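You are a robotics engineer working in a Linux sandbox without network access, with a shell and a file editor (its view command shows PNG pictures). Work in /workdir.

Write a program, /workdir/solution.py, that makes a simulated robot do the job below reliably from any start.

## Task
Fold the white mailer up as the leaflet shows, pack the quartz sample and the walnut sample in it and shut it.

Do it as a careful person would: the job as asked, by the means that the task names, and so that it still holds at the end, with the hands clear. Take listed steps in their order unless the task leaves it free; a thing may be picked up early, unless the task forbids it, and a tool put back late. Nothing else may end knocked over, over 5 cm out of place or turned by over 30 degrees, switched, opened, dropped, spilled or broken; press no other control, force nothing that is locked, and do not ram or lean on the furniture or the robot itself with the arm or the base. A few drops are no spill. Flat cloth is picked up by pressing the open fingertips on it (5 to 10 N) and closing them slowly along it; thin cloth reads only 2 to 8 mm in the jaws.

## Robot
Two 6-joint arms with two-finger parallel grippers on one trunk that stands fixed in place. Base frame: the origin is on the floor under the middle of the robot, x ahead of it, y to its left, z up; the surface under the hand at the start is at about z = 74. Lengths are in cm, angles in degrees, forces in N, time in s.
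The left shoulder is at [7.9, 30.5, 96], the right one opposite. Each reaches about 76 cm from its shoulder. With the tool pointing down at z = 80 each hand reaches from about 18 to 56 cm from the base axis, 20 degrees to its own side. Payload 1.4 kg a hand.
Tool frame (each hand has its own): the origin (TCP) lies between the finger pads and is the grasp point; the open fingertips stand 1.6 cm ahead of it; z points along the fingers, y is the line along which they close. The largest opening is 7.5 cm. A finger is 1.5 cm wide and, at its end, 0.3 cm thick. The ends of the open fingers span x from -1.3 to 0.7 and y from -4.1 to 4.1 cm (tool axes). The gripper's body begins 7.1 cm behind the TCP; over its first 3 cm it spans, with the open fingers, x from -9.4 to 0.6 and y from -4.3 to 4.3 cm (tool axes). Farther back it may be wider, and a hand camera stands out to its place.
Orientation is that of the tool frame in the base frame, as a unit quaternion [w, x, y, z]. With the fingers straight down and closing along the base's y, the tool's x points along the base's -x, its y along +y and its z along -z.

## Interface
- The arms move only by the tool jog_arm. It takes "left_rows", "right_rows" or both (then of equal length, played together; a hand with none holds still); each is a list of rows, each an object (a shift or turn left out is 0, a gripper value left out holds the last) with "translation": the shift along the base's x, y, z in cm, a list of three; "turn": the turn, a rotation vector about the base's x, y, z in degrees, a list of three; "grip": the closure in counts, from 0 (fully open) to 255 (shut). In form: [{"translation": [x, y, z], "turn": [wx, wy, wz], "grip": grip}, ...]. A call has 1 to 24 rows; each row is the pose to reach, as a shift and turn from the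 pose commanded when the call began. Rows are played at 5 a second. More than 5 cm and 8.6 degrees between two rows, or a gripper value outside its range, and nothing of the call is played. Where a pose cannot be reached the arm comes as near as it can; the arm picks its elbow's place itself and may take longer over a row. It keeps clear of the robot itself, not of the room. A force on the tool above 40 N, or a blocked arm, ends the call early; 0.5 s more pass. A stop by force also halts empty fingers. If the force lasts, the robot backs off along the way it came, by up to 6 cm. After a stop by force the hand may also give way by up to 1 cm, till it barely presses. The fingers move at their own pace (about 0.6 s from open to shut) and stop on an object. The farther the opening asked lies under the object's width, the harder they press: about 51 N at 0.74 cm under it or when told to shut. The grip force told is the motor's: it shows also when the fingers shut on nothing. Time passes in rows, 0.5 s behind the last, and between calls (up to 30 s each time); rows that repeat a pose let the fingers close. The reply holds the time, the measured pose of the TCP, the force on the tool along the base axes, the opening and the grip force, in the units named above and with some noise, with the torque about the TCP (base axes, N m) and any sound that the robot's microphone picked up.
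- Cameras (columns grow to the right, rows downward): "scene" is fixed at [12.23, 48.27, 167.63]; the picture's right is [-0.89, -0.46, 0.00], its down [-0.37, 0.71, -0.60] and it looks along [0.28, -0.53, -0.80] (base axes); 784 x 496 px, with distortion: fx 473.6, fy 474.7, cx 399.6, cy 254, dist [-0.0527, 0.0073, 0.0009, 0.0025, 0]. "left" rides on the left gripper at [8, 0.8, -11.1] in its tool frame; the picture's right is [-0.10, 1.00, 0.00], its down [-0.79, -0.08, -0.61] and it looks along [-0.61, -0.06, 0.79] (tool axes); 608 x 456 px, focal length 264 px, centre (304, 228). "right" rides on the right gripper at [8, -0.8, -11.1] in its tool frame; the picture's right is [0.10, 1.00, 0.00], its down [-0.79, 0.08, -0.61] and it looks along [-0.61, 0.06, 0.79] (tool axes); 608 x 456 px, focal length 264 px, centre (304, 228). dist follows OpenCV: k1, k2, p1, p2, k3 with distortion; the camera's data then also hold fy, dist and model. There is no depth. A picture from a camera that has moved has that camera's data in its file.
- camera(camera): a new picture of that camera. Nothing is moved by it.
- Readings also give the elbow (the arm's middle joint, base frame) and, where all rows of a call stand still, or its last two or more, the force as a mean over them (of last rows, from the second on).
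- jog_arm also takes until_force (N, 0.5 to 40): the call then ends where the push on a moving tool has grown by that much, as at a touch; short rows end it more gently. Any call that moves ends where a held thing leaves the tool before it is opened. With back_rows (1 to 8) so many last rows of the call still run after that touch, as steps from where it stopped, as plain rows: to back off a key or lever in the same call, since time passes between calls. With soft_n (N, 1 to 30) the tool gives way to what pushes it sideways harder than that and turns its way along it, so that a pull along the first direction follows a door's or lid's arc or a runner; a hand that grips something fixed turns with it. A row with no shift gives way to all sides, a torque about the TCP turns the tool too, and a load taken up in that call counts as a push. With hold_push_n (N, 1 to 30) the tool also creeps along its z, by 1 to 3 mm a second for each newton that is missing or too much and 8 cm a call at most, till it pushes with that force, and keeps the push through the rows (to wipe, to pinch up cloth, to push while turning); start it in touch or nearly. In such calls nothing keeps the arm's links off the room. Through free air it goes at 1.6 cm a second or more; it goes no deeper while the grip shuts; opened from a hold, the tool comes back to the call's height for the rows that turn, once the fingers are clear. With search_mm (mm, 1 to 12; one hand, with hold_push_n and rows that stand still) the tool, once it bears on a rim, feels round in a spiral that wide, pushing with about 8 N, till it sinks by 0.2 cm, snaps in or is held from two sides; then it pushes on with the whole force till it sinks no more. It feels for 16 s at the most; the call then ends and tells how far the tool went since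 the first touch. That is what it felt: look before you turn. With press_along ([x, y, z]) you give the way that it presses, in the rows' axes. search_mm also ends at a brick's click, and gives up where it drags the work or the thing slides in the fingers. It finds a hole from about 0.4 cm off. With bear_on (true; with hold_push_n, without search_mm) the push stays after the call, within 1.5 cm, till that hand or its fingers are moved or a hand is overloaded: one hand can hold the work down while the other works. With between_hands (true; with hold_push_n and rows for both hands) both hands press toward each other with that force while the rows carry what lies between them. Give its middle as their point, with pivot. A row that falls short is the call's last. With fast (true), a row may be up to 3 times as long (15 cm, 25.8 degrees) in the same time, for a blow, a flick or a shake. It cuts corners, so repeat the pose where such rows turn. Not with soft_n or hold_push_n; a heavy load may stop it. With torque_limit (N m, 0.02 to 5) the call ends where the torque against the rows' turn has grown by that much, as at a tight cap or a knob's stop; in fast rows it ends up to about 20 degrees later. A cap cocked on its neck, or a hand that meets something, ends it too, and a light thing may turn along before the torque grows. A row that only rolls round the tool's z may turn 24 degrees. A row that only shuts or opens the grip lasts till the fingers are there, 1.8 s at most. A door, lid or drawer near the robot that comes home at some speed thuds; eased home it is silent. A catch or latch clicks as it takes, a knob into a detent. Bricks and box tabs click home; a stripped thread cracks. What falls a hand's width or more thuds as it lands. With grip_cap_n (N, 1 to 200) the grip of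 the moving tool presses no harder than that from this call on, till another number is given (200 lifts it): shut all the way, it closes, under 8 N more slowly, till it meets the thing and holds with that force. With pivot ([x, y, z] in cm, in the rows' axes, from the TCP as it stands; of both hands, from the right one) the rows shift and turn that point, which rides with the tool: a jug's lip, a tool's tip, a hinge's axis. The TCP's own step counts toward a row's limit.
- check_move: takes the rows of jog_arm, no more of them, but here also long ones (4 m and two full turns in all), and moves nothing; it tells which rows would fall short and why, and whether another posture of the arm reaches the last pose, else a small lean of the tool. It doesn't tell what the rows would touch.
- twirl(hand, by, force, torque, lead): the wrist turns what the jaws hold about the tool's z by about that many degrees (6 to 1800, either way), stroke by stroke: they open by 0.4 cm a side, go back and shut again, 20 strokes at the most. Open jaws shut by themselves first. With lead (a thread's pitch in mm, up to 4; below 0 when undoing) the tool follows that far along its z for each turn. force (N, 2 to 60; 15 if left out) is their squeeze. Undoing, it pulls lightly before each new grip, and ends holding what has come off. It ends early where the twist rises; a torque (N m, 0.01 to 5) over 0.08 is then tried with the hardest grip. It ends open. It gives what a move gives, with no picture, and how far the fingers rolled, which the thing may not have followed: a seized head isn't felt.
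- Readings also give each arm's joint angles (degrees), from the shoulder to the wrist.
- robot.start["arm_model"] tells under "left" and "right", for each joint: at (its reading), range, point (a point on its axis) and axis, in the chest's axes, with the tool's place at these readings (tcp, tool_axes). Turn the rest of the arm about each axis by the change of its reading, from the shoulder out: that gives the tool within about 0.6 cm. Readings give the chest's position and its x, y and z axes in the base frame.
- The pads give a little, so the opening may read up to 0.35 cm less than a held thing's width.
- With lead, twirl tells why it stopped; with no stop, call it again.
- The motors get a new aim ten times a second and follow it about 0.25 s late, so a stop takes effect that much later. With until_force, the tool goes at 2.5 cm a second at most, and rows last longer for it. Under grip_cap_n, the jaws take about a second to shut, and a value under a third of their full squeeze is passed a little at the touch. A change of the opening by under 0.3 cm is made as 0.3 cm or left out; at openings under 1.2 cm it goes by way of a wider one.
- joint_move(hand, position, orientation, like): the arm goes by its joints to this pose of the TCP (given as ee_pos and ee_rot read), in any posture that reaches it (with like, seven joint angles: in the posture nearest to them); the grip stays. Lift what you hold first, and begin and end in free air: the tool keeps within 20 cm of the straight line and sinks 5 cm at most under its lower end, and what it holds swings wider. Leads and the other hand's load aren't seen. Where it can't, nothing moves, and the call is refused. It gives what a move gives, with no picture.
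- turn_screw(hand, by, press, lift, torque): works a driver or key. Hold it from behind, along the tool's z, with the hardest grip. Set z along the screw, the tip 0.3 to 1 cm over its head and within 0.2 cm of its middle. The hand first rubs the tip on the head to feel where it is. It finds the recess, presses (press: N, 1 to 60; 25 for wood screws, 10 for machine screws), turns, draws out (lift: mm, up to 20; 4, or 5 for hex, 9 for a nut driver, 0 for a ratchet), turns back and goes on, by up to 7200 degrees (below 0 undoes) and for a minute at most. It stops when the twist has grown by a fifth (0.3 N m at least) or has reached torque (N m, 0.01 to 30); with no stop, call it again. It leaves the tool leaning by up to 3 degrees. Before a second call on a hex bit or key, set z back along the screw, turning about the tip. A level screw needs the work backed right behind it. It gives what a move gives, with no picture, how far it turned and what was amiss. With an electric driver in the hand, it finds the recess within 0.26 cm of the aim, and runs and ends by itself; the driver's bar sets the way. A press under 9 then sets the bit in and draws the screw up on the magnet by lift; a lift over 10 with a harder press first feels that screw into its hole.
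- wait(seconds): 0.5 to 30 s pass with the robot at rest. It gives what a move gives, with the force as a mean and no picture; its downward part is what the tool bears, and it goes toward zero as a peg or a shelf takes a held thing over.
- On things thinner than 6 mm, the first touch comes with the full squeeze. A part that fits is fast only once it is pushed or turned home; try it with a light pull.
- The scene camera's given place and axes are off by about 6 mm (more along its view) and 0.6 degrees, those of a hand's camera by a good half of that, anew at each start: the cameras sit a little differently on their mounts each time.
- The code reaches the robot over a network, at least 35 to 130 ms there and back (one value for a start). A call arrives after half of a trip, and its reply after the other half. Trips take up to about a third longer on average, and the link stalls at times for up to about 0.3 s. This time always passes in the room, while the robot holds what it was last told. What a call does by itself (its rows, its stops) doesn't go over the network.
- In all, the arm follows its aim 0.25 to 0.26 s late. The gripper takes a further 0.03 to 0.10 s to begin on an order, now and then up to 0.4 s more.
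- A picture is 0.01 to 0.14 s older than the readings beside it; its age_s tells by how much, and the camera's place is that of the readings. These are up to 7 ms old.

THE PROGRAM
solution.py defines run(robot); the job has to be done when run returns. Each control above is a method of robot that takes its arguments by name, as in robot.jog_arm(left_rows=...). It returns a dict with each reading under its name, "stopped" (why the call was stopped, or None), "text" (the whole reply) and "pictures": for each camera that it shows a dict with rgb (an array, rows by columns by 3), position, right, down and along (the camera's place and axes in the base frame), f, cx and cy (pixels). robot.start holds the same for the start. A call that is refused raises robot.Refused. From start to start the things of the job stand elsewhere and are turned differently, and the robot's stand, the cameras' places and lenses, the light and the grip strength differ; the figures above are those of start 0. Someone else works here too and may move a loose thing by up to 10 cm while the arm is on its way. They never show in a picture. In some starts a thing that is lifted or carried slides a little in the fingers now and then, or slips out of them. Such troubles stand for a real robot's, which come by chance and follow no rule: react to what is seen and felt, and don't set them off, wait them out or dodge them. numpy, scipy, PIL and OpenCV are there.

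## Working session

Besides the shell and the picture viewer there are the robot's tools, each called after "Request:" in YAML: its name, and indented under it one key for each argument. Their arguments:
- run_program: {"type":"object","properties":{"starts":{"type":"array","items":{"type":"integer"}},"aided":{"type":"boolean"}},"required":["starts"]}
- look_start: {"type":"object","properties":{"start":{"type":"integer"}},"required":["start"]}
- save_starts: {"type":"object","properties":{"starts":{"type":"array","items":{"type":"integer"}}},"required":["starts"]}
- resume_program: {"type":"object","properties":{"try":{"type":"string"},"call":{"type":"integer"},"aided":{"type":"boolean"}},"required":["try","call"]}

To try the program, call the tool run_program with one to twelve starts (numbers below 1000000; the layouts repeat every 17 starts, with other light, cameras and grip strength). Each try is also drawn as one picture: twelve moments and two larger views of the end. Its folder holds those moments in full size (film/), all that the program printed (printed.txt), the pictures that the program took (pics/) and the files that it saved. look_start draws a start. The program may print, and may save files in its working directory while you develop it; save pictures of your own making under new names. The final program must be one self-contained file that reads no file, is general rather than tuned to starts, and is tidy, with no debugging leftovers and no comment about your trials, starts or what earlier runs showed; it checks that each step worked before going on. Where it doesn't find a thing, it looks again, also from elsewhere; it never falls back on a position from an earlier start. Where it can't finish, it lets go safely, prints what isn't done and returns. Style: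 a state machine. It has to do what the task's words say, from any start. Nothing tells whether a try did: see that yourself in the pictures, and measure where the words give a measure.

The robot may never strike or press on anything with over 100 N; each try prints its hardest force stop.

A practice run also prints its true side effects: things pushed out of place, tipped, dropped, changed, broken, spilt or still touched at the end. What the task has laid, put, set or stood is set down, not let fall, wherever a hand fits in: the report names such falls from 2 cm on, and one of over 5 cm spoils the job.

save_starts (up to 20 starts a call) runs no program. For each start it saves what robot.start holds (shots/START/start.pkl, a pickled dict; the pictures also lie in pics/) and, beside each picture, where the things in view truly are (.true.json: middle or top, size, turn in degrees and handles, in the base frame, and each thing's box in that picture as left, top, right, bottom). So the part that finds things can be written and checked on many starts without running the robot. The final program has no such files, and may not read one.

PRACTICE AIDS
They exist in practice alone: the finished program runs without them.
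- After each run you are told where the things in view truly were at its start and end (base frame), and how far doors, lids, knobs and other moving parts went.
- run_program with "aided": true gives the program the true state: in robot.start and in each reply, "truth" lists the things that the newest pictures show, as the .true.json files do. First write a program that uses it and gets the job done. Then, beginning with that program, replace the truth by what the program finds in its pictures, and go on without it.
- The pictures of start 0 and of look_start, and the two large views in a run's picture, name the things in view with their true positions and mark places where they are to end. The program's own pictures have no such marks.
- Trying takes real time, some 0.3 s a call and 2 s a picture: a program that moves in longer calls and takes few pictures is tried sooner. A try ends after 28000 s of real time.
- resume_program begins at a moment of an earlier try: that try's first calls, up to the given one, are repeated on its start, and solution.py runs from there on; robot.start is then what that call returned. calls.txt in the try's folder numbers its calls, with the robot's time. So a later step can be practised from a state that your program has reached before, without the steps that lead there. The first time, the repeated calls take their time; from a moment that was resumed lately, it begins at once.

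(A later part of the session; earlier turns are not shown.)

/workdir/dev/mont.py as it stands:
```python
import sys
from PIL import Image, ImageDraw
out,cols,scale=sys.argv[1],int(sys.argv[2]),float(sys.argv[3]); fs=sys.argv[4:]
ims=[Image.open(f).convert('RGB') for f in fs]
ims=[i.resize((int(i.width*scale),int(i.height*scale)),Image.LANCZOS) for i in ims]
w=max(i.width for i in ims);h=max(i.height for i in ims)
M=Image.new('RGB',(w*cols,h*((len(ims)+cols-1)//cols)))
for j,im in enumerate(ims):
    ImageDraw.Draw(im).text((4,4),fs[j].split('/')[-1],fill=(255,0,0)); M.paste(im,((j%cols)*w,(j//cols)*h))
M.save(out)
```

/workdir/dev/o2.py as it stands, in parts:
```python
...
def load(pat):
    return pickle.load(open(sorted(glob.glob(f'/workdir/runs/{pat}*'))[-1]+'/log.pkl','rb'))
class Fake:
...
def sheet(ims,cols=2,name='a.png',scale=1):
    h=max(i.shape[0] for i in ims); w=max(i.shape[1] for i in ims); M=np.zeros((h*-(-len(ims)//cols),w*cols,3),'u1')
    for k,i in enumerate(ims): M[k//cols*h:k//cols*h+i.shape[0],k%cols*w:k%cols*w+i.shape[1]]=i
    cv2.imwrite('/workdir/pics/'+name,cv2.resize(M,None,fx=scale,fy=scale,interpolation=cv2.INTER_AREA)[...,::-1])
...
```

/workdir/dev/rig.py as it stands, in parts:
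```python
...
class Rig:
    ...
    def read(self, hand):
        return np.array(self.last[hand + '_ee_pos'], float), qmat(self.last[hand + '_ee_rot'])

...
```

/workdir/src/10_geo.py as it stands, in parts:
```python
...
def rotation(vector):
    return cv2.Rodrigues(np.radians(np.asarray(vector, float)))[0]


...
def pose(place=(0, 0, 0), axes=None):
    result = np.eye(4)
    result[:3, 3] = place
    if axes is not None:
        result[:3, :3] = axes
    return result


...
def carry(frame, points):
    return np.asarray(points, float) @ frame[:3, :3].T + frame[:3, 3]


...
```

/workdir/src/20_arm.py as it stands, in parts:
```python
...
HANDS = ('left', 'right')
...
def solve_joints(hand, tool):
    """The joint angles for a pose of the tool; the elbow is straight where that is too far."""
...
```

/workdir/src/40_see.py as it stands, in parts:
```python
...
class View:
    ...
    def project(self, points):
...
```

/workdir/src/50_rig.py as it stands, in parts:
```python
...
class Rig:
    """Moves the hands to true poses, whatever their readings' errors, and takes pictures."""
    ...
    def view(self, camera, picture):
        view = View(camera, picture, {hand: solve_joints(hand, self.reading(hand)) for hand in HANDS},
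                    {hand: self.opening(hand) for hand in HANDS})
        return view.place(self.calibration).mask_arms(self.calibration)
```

View /workdir/pics/a.png

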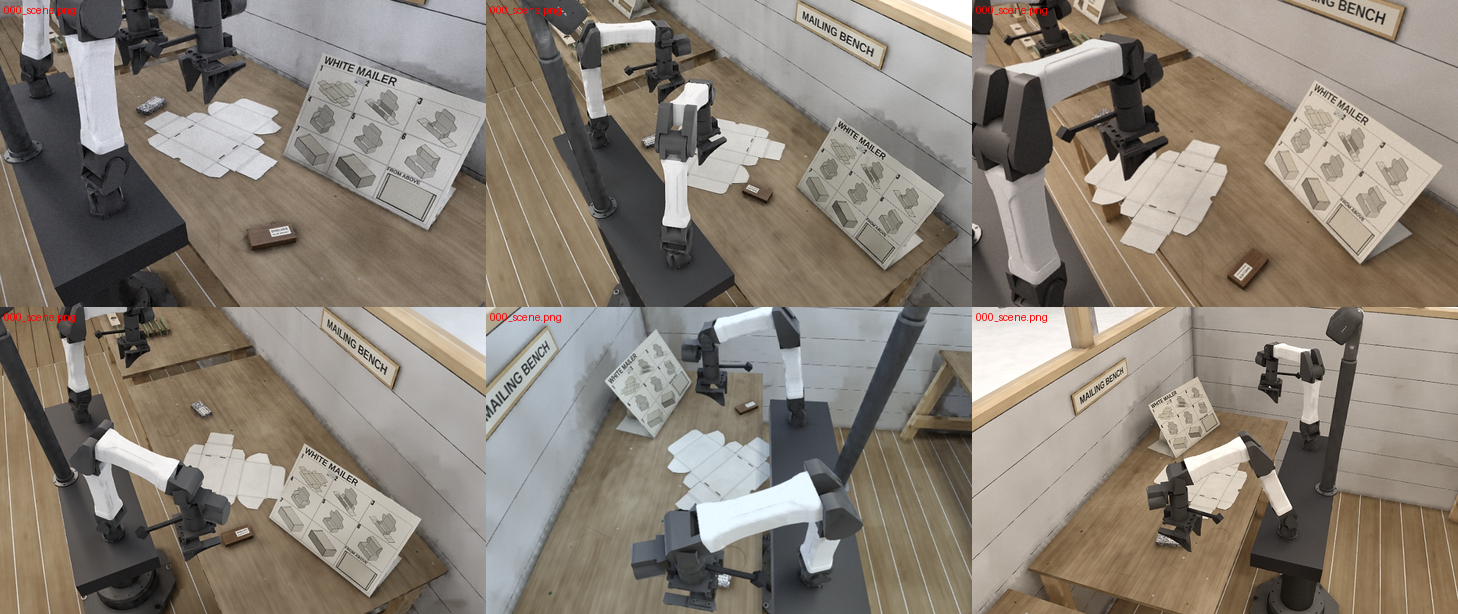

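```bash
cd /workdir && python dev/mont.py pics/a.png 4 0.6 shots/{1,4,8,10,13,15}/pics/000_{left,right}.png; cat shots/2/pics/*.true.json | python -c "
import sys,json,re
s=sys.stdin.read()
print(set(re.findall(r'\"name\": \"([^\"]*)\"',s)))
print(re.findall(r'\{\"name\": \"mailer leaflet[^}]*\}',s))"; python - <<'EOF'
import json,glob
for n in range(17):
    T={}
    for f in glob.glob(f'/workdir/shots/{n}/pics/*.true.json'): T.update({t['name']:t for t in json.load(open(f))['things']})
    l=T.get('mailer leaflet'); print(n,l and (l['centre'],l['yaw'],l['size'],l.get('tilt')),[(T[k]['centre'][:2],T[k]['yaw']) for k in ('quartz sample','walnut sample') if k in T])
EOF
```

```text
{'white mailer back wall', 'white mailer', 'white mailer right front ear', 'white mailer inside', 'white mailer right back ear', 'white mailer tuck flap', 'white mailer right lid wing', 'white mailer left back ear', 'white mailer left outer wall', 'quartz sample', 'white mailer right inner wall', 'white mailer left lid wing', 'white mailer right wall top', 'white mailer lid', 'white mailer right outer wall', 'walnut sample'}
[]
0 None [([49.8, 19.7], -124.0), ([32.3, -52.7], -122.0)]
1 None [([37.2, 21.2], 24.0), ([33.5, -48.5], -23.0)]
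2 None [([28.4, 30.8], 176.0), ([45.6, -16.3], 115.0)]
3 None [([47.6, 28.5], 165.0), ([44.5, -50.4], -176.0)]
4 None [([44.7, 41.6], -149.0), ([47.5, -38.9], -168.0)]
5 None [([59.3, 19.0], -28.0), ([54.1, -29.7], -100.0)]
6 None [([36.6, 18.6], -48.0), ([50.0, -51.8], 62.0)]
7 None [([38.4, 25.5], 172.0), ([49.9, -42.0], -8.0)]
8 None [([55.4, 28.0], -78.0), ([43.3, -39.7], -2.0)]
9 None [([51.6, 32.4], -130.0), ([49.1, -35.9], 84.0)]
10 None [([33.0, 28.2], 170.0), ([26.2, -50.2], -145.0)]
11 None [([35.7, 31.2], -27.0), ([42.3, -41.6], 35.0)]
12 None [([57.8, 34.8], -142.0), ([37.7, -33.0], -42.0)]
13 None [([48.6, 5.9], -73.0), ([42.7, -53.8], -155.0)]
14 None [([34.7, 11.8], -13.0), ([31.5, -42.5], -55.0)]
15 None [([50.2, 36.2], -170.0), ([46.2, -32.1], -80.0)]
16 None [([33.2, 24.8], -59.0), ([42.0, -31.1], 116.0)]
```

View /workdir/pics/a.png

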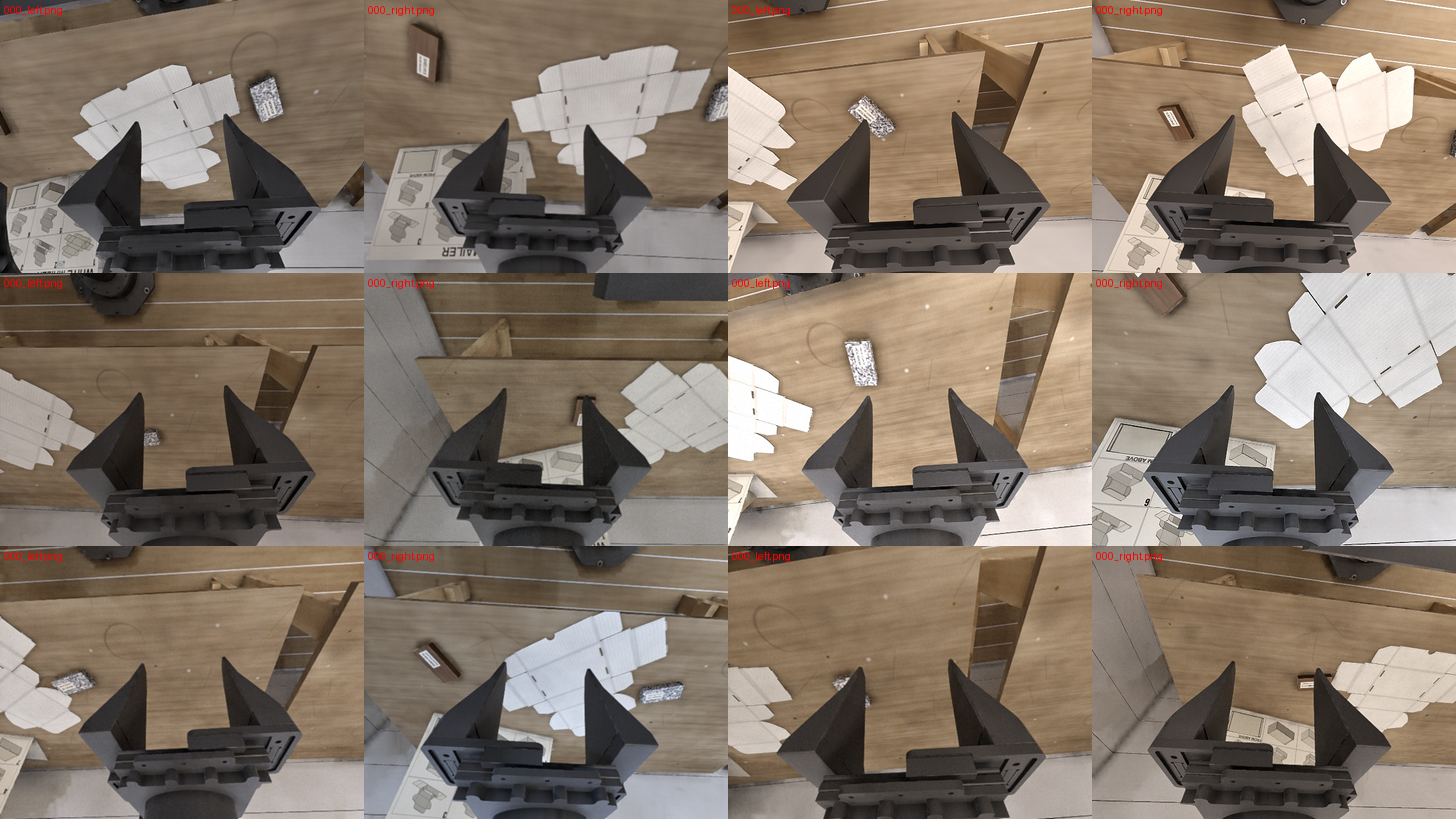

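```bash
cd /workdir && cat > /tmp/a.py <<'EOF'
exec(open('/workdir/dev/o2.py').read())
import json
ims=[]
for n in (1,4,10,13,2,7,11,16):
    S=pickle.load(open(f'shots/{n}/start.pkl','rb')); g=Rig(Fake(S))
    for h,name in (('left','quartz sample'),('right','walnut sample')):
        T={t['name']:t for t in json.load(open(f'shots/{n}/pics/000_{h}.true.json'))['things']}
        if name not in T: continue
        v=g.view(h,S['pictures'][h]); F=pose(T[name]['centre'],rotation(Z*T[name]['yaw']))
        gx,gy=np.meshgrid(np.arange(-8,8,.05),np.arange(6,-6,-.05)); P=carry(F,np.dstack([gx,gy,gx*0+.9]))
        ims.append(cv2.remap(v.rgb,*[v.project(P)[0][...,k].astype('f4') for k in (0,1)],cv2.INTER_CUBIC))
sheet(ims,4)
EOF
python /tmp/a.py
```

```text
(no output)
```

View /workdir/pics/a.png

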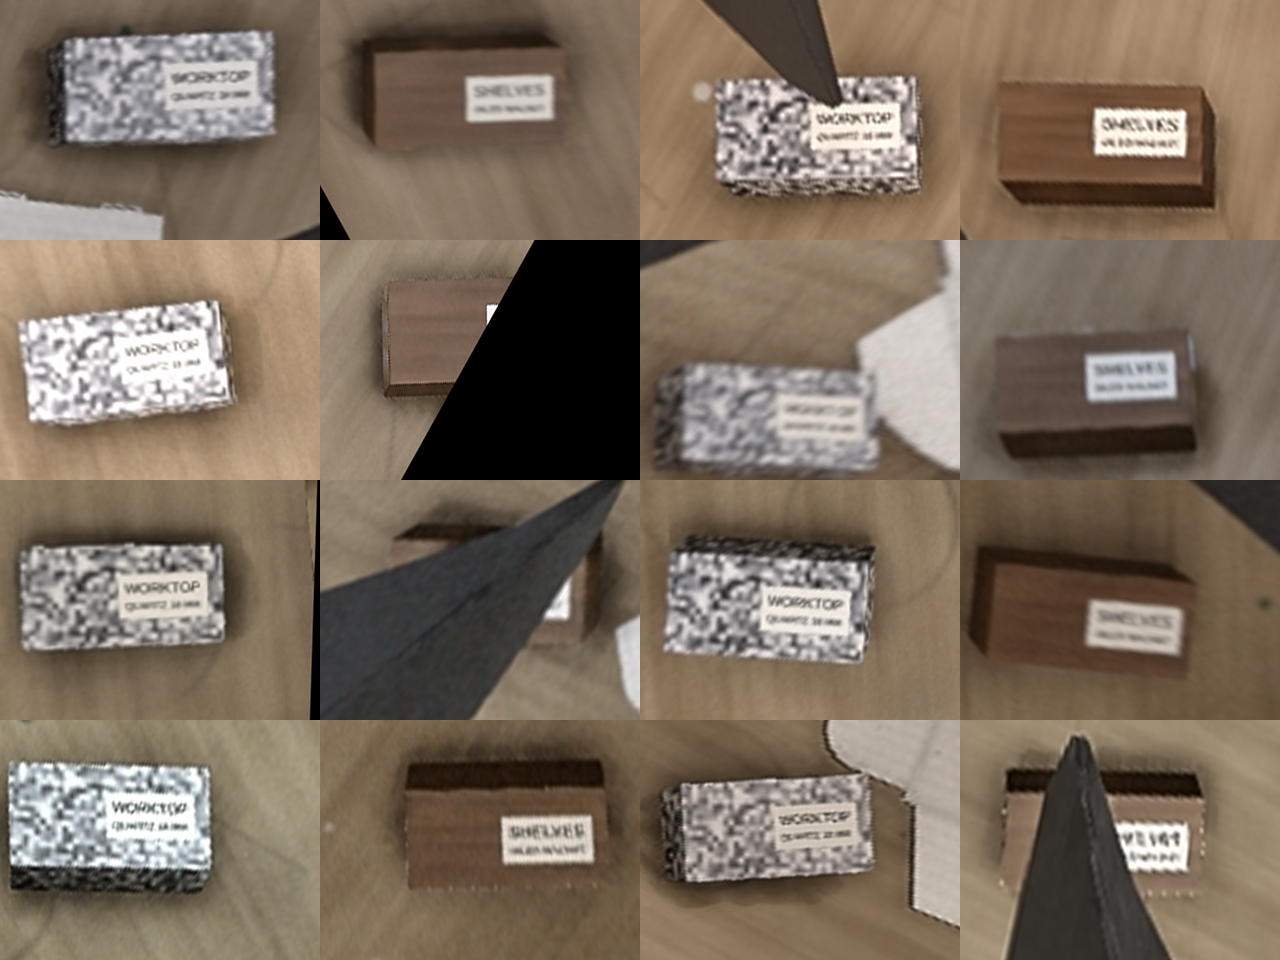

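```bash
cd /workdir && cp -r src src_ctx7 && cat > /tmp/a.py <<'EOF'
exec(open('/workdir/dev/o2.py').read())
# constant part of the foot's shift, for the mean tilt and sag
OWN={'left':1,'right':-1}
def sag(q):
    a,b,c=np.radians(np.cumsum(q[1:4])); t4=1.8*np.sin(c); t3=t4+5.2*np.sin(b); t2=t3+8.2*np.sin(a)
    return np.array([0,.038*t2,.03*t3,.304*t4,.368*np.cos(c)*np.sin(np.radians(q[4])),0])
for h in HANDS:
    q0=solve_joints(h,pose((38.4,27.5*OWN[h],84.3),np.diag([-1.,1,-1]))); print(q0,sag(q0))
for c in 'left','right':
    pass
L=load('048_start2')
g=Rig(Fake(L[0]['reply']))
for e in L:
    if 93<e['n']<104 and e['kind']=='jog_arm':
        r=e['reply']; print(e['n'],[(np.round(r[h+'_ee_pos'],1),np.round(r[h+'_contact_force'])) for h in HANDS],{k:np.round(v['translation'],1) for k,v in e['rows'].items()})
EOF
python /tmp/a.py
```

```text
[-3.88 27.7 88.4 64 0 -3.88] [0 0.322 0.14 6.7e-17 -0 0]
[3.88 27.7 88.4 64 0 3.88] [0 0.322 0.14 6.7e-17 -0 0]
94 [(array([36.5, 26.6, 78.8]), array([-2, 1, 1])), (array([30.8, 0.4, 91.3]), array([1, 0, 0]))] {'left_rows': array([5.1, 5.3, -14.6])}
95 [(array([36.5, 26.6, 78.8]), array([-0, 1, 0])), (array([28.4, -1.5, 78.7]), array([-0, 0, 2]))] {'right_rows': array([-2.2, -1.9, -12.7])}
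96 [(array([36.6, 26.6, 76.1]), array([-2, 1, 22])), (array([28.4, -1.5, 76.1]), array([-2, -2, 7]))] {'left_rows': array([0, -0, -3]), 'right_rows': array([0, 0, -3])}
97 [(array([36.2, 26.8, 76.3]), array([2, 0, 15])), (array([28.3, -1.4, 76]), array([4, -0, 12]))] {'left_rows': array([-2.3, 0.4, -0]), 'right_rows': array([-0.5, -0, -0])}
98 [(array([35.7, 27, 76.5]), array([7, -1, 8])), (array([28.2, -1.4, 76.1]), array([3, 0, 9]))] {'left_rows': array([-2.1, 0.3, -0]), 'right_rows': array([-0.3, -0.1, -0])}
99 [(array([35.9, 26.8, 78.6]), array([-1, 0, -1])), (array([28.3, -1.6, 78.6]), array([0, 0, -2]))] {'left_rows': array([3.8, -0.6, 3]), 'right_rows': array([0.5, 0.1, 3])}
100 [(array([31.4, 21.6, 93.4]), array([-0, 0, 0])), (array([28.3, -1.5, 78.6]), array([0, 1, -1]))] {'left_rows': array([-4.4, -5.5, 14.6])}
101 [(array([31.4, 21.6, 93.4]), array([0, 0, -1])), (array([30.6, 0.3, 91.3]), array([0, 0, -1]))] {'right_rows': array([2.5, 1.8, 12.7])}
```

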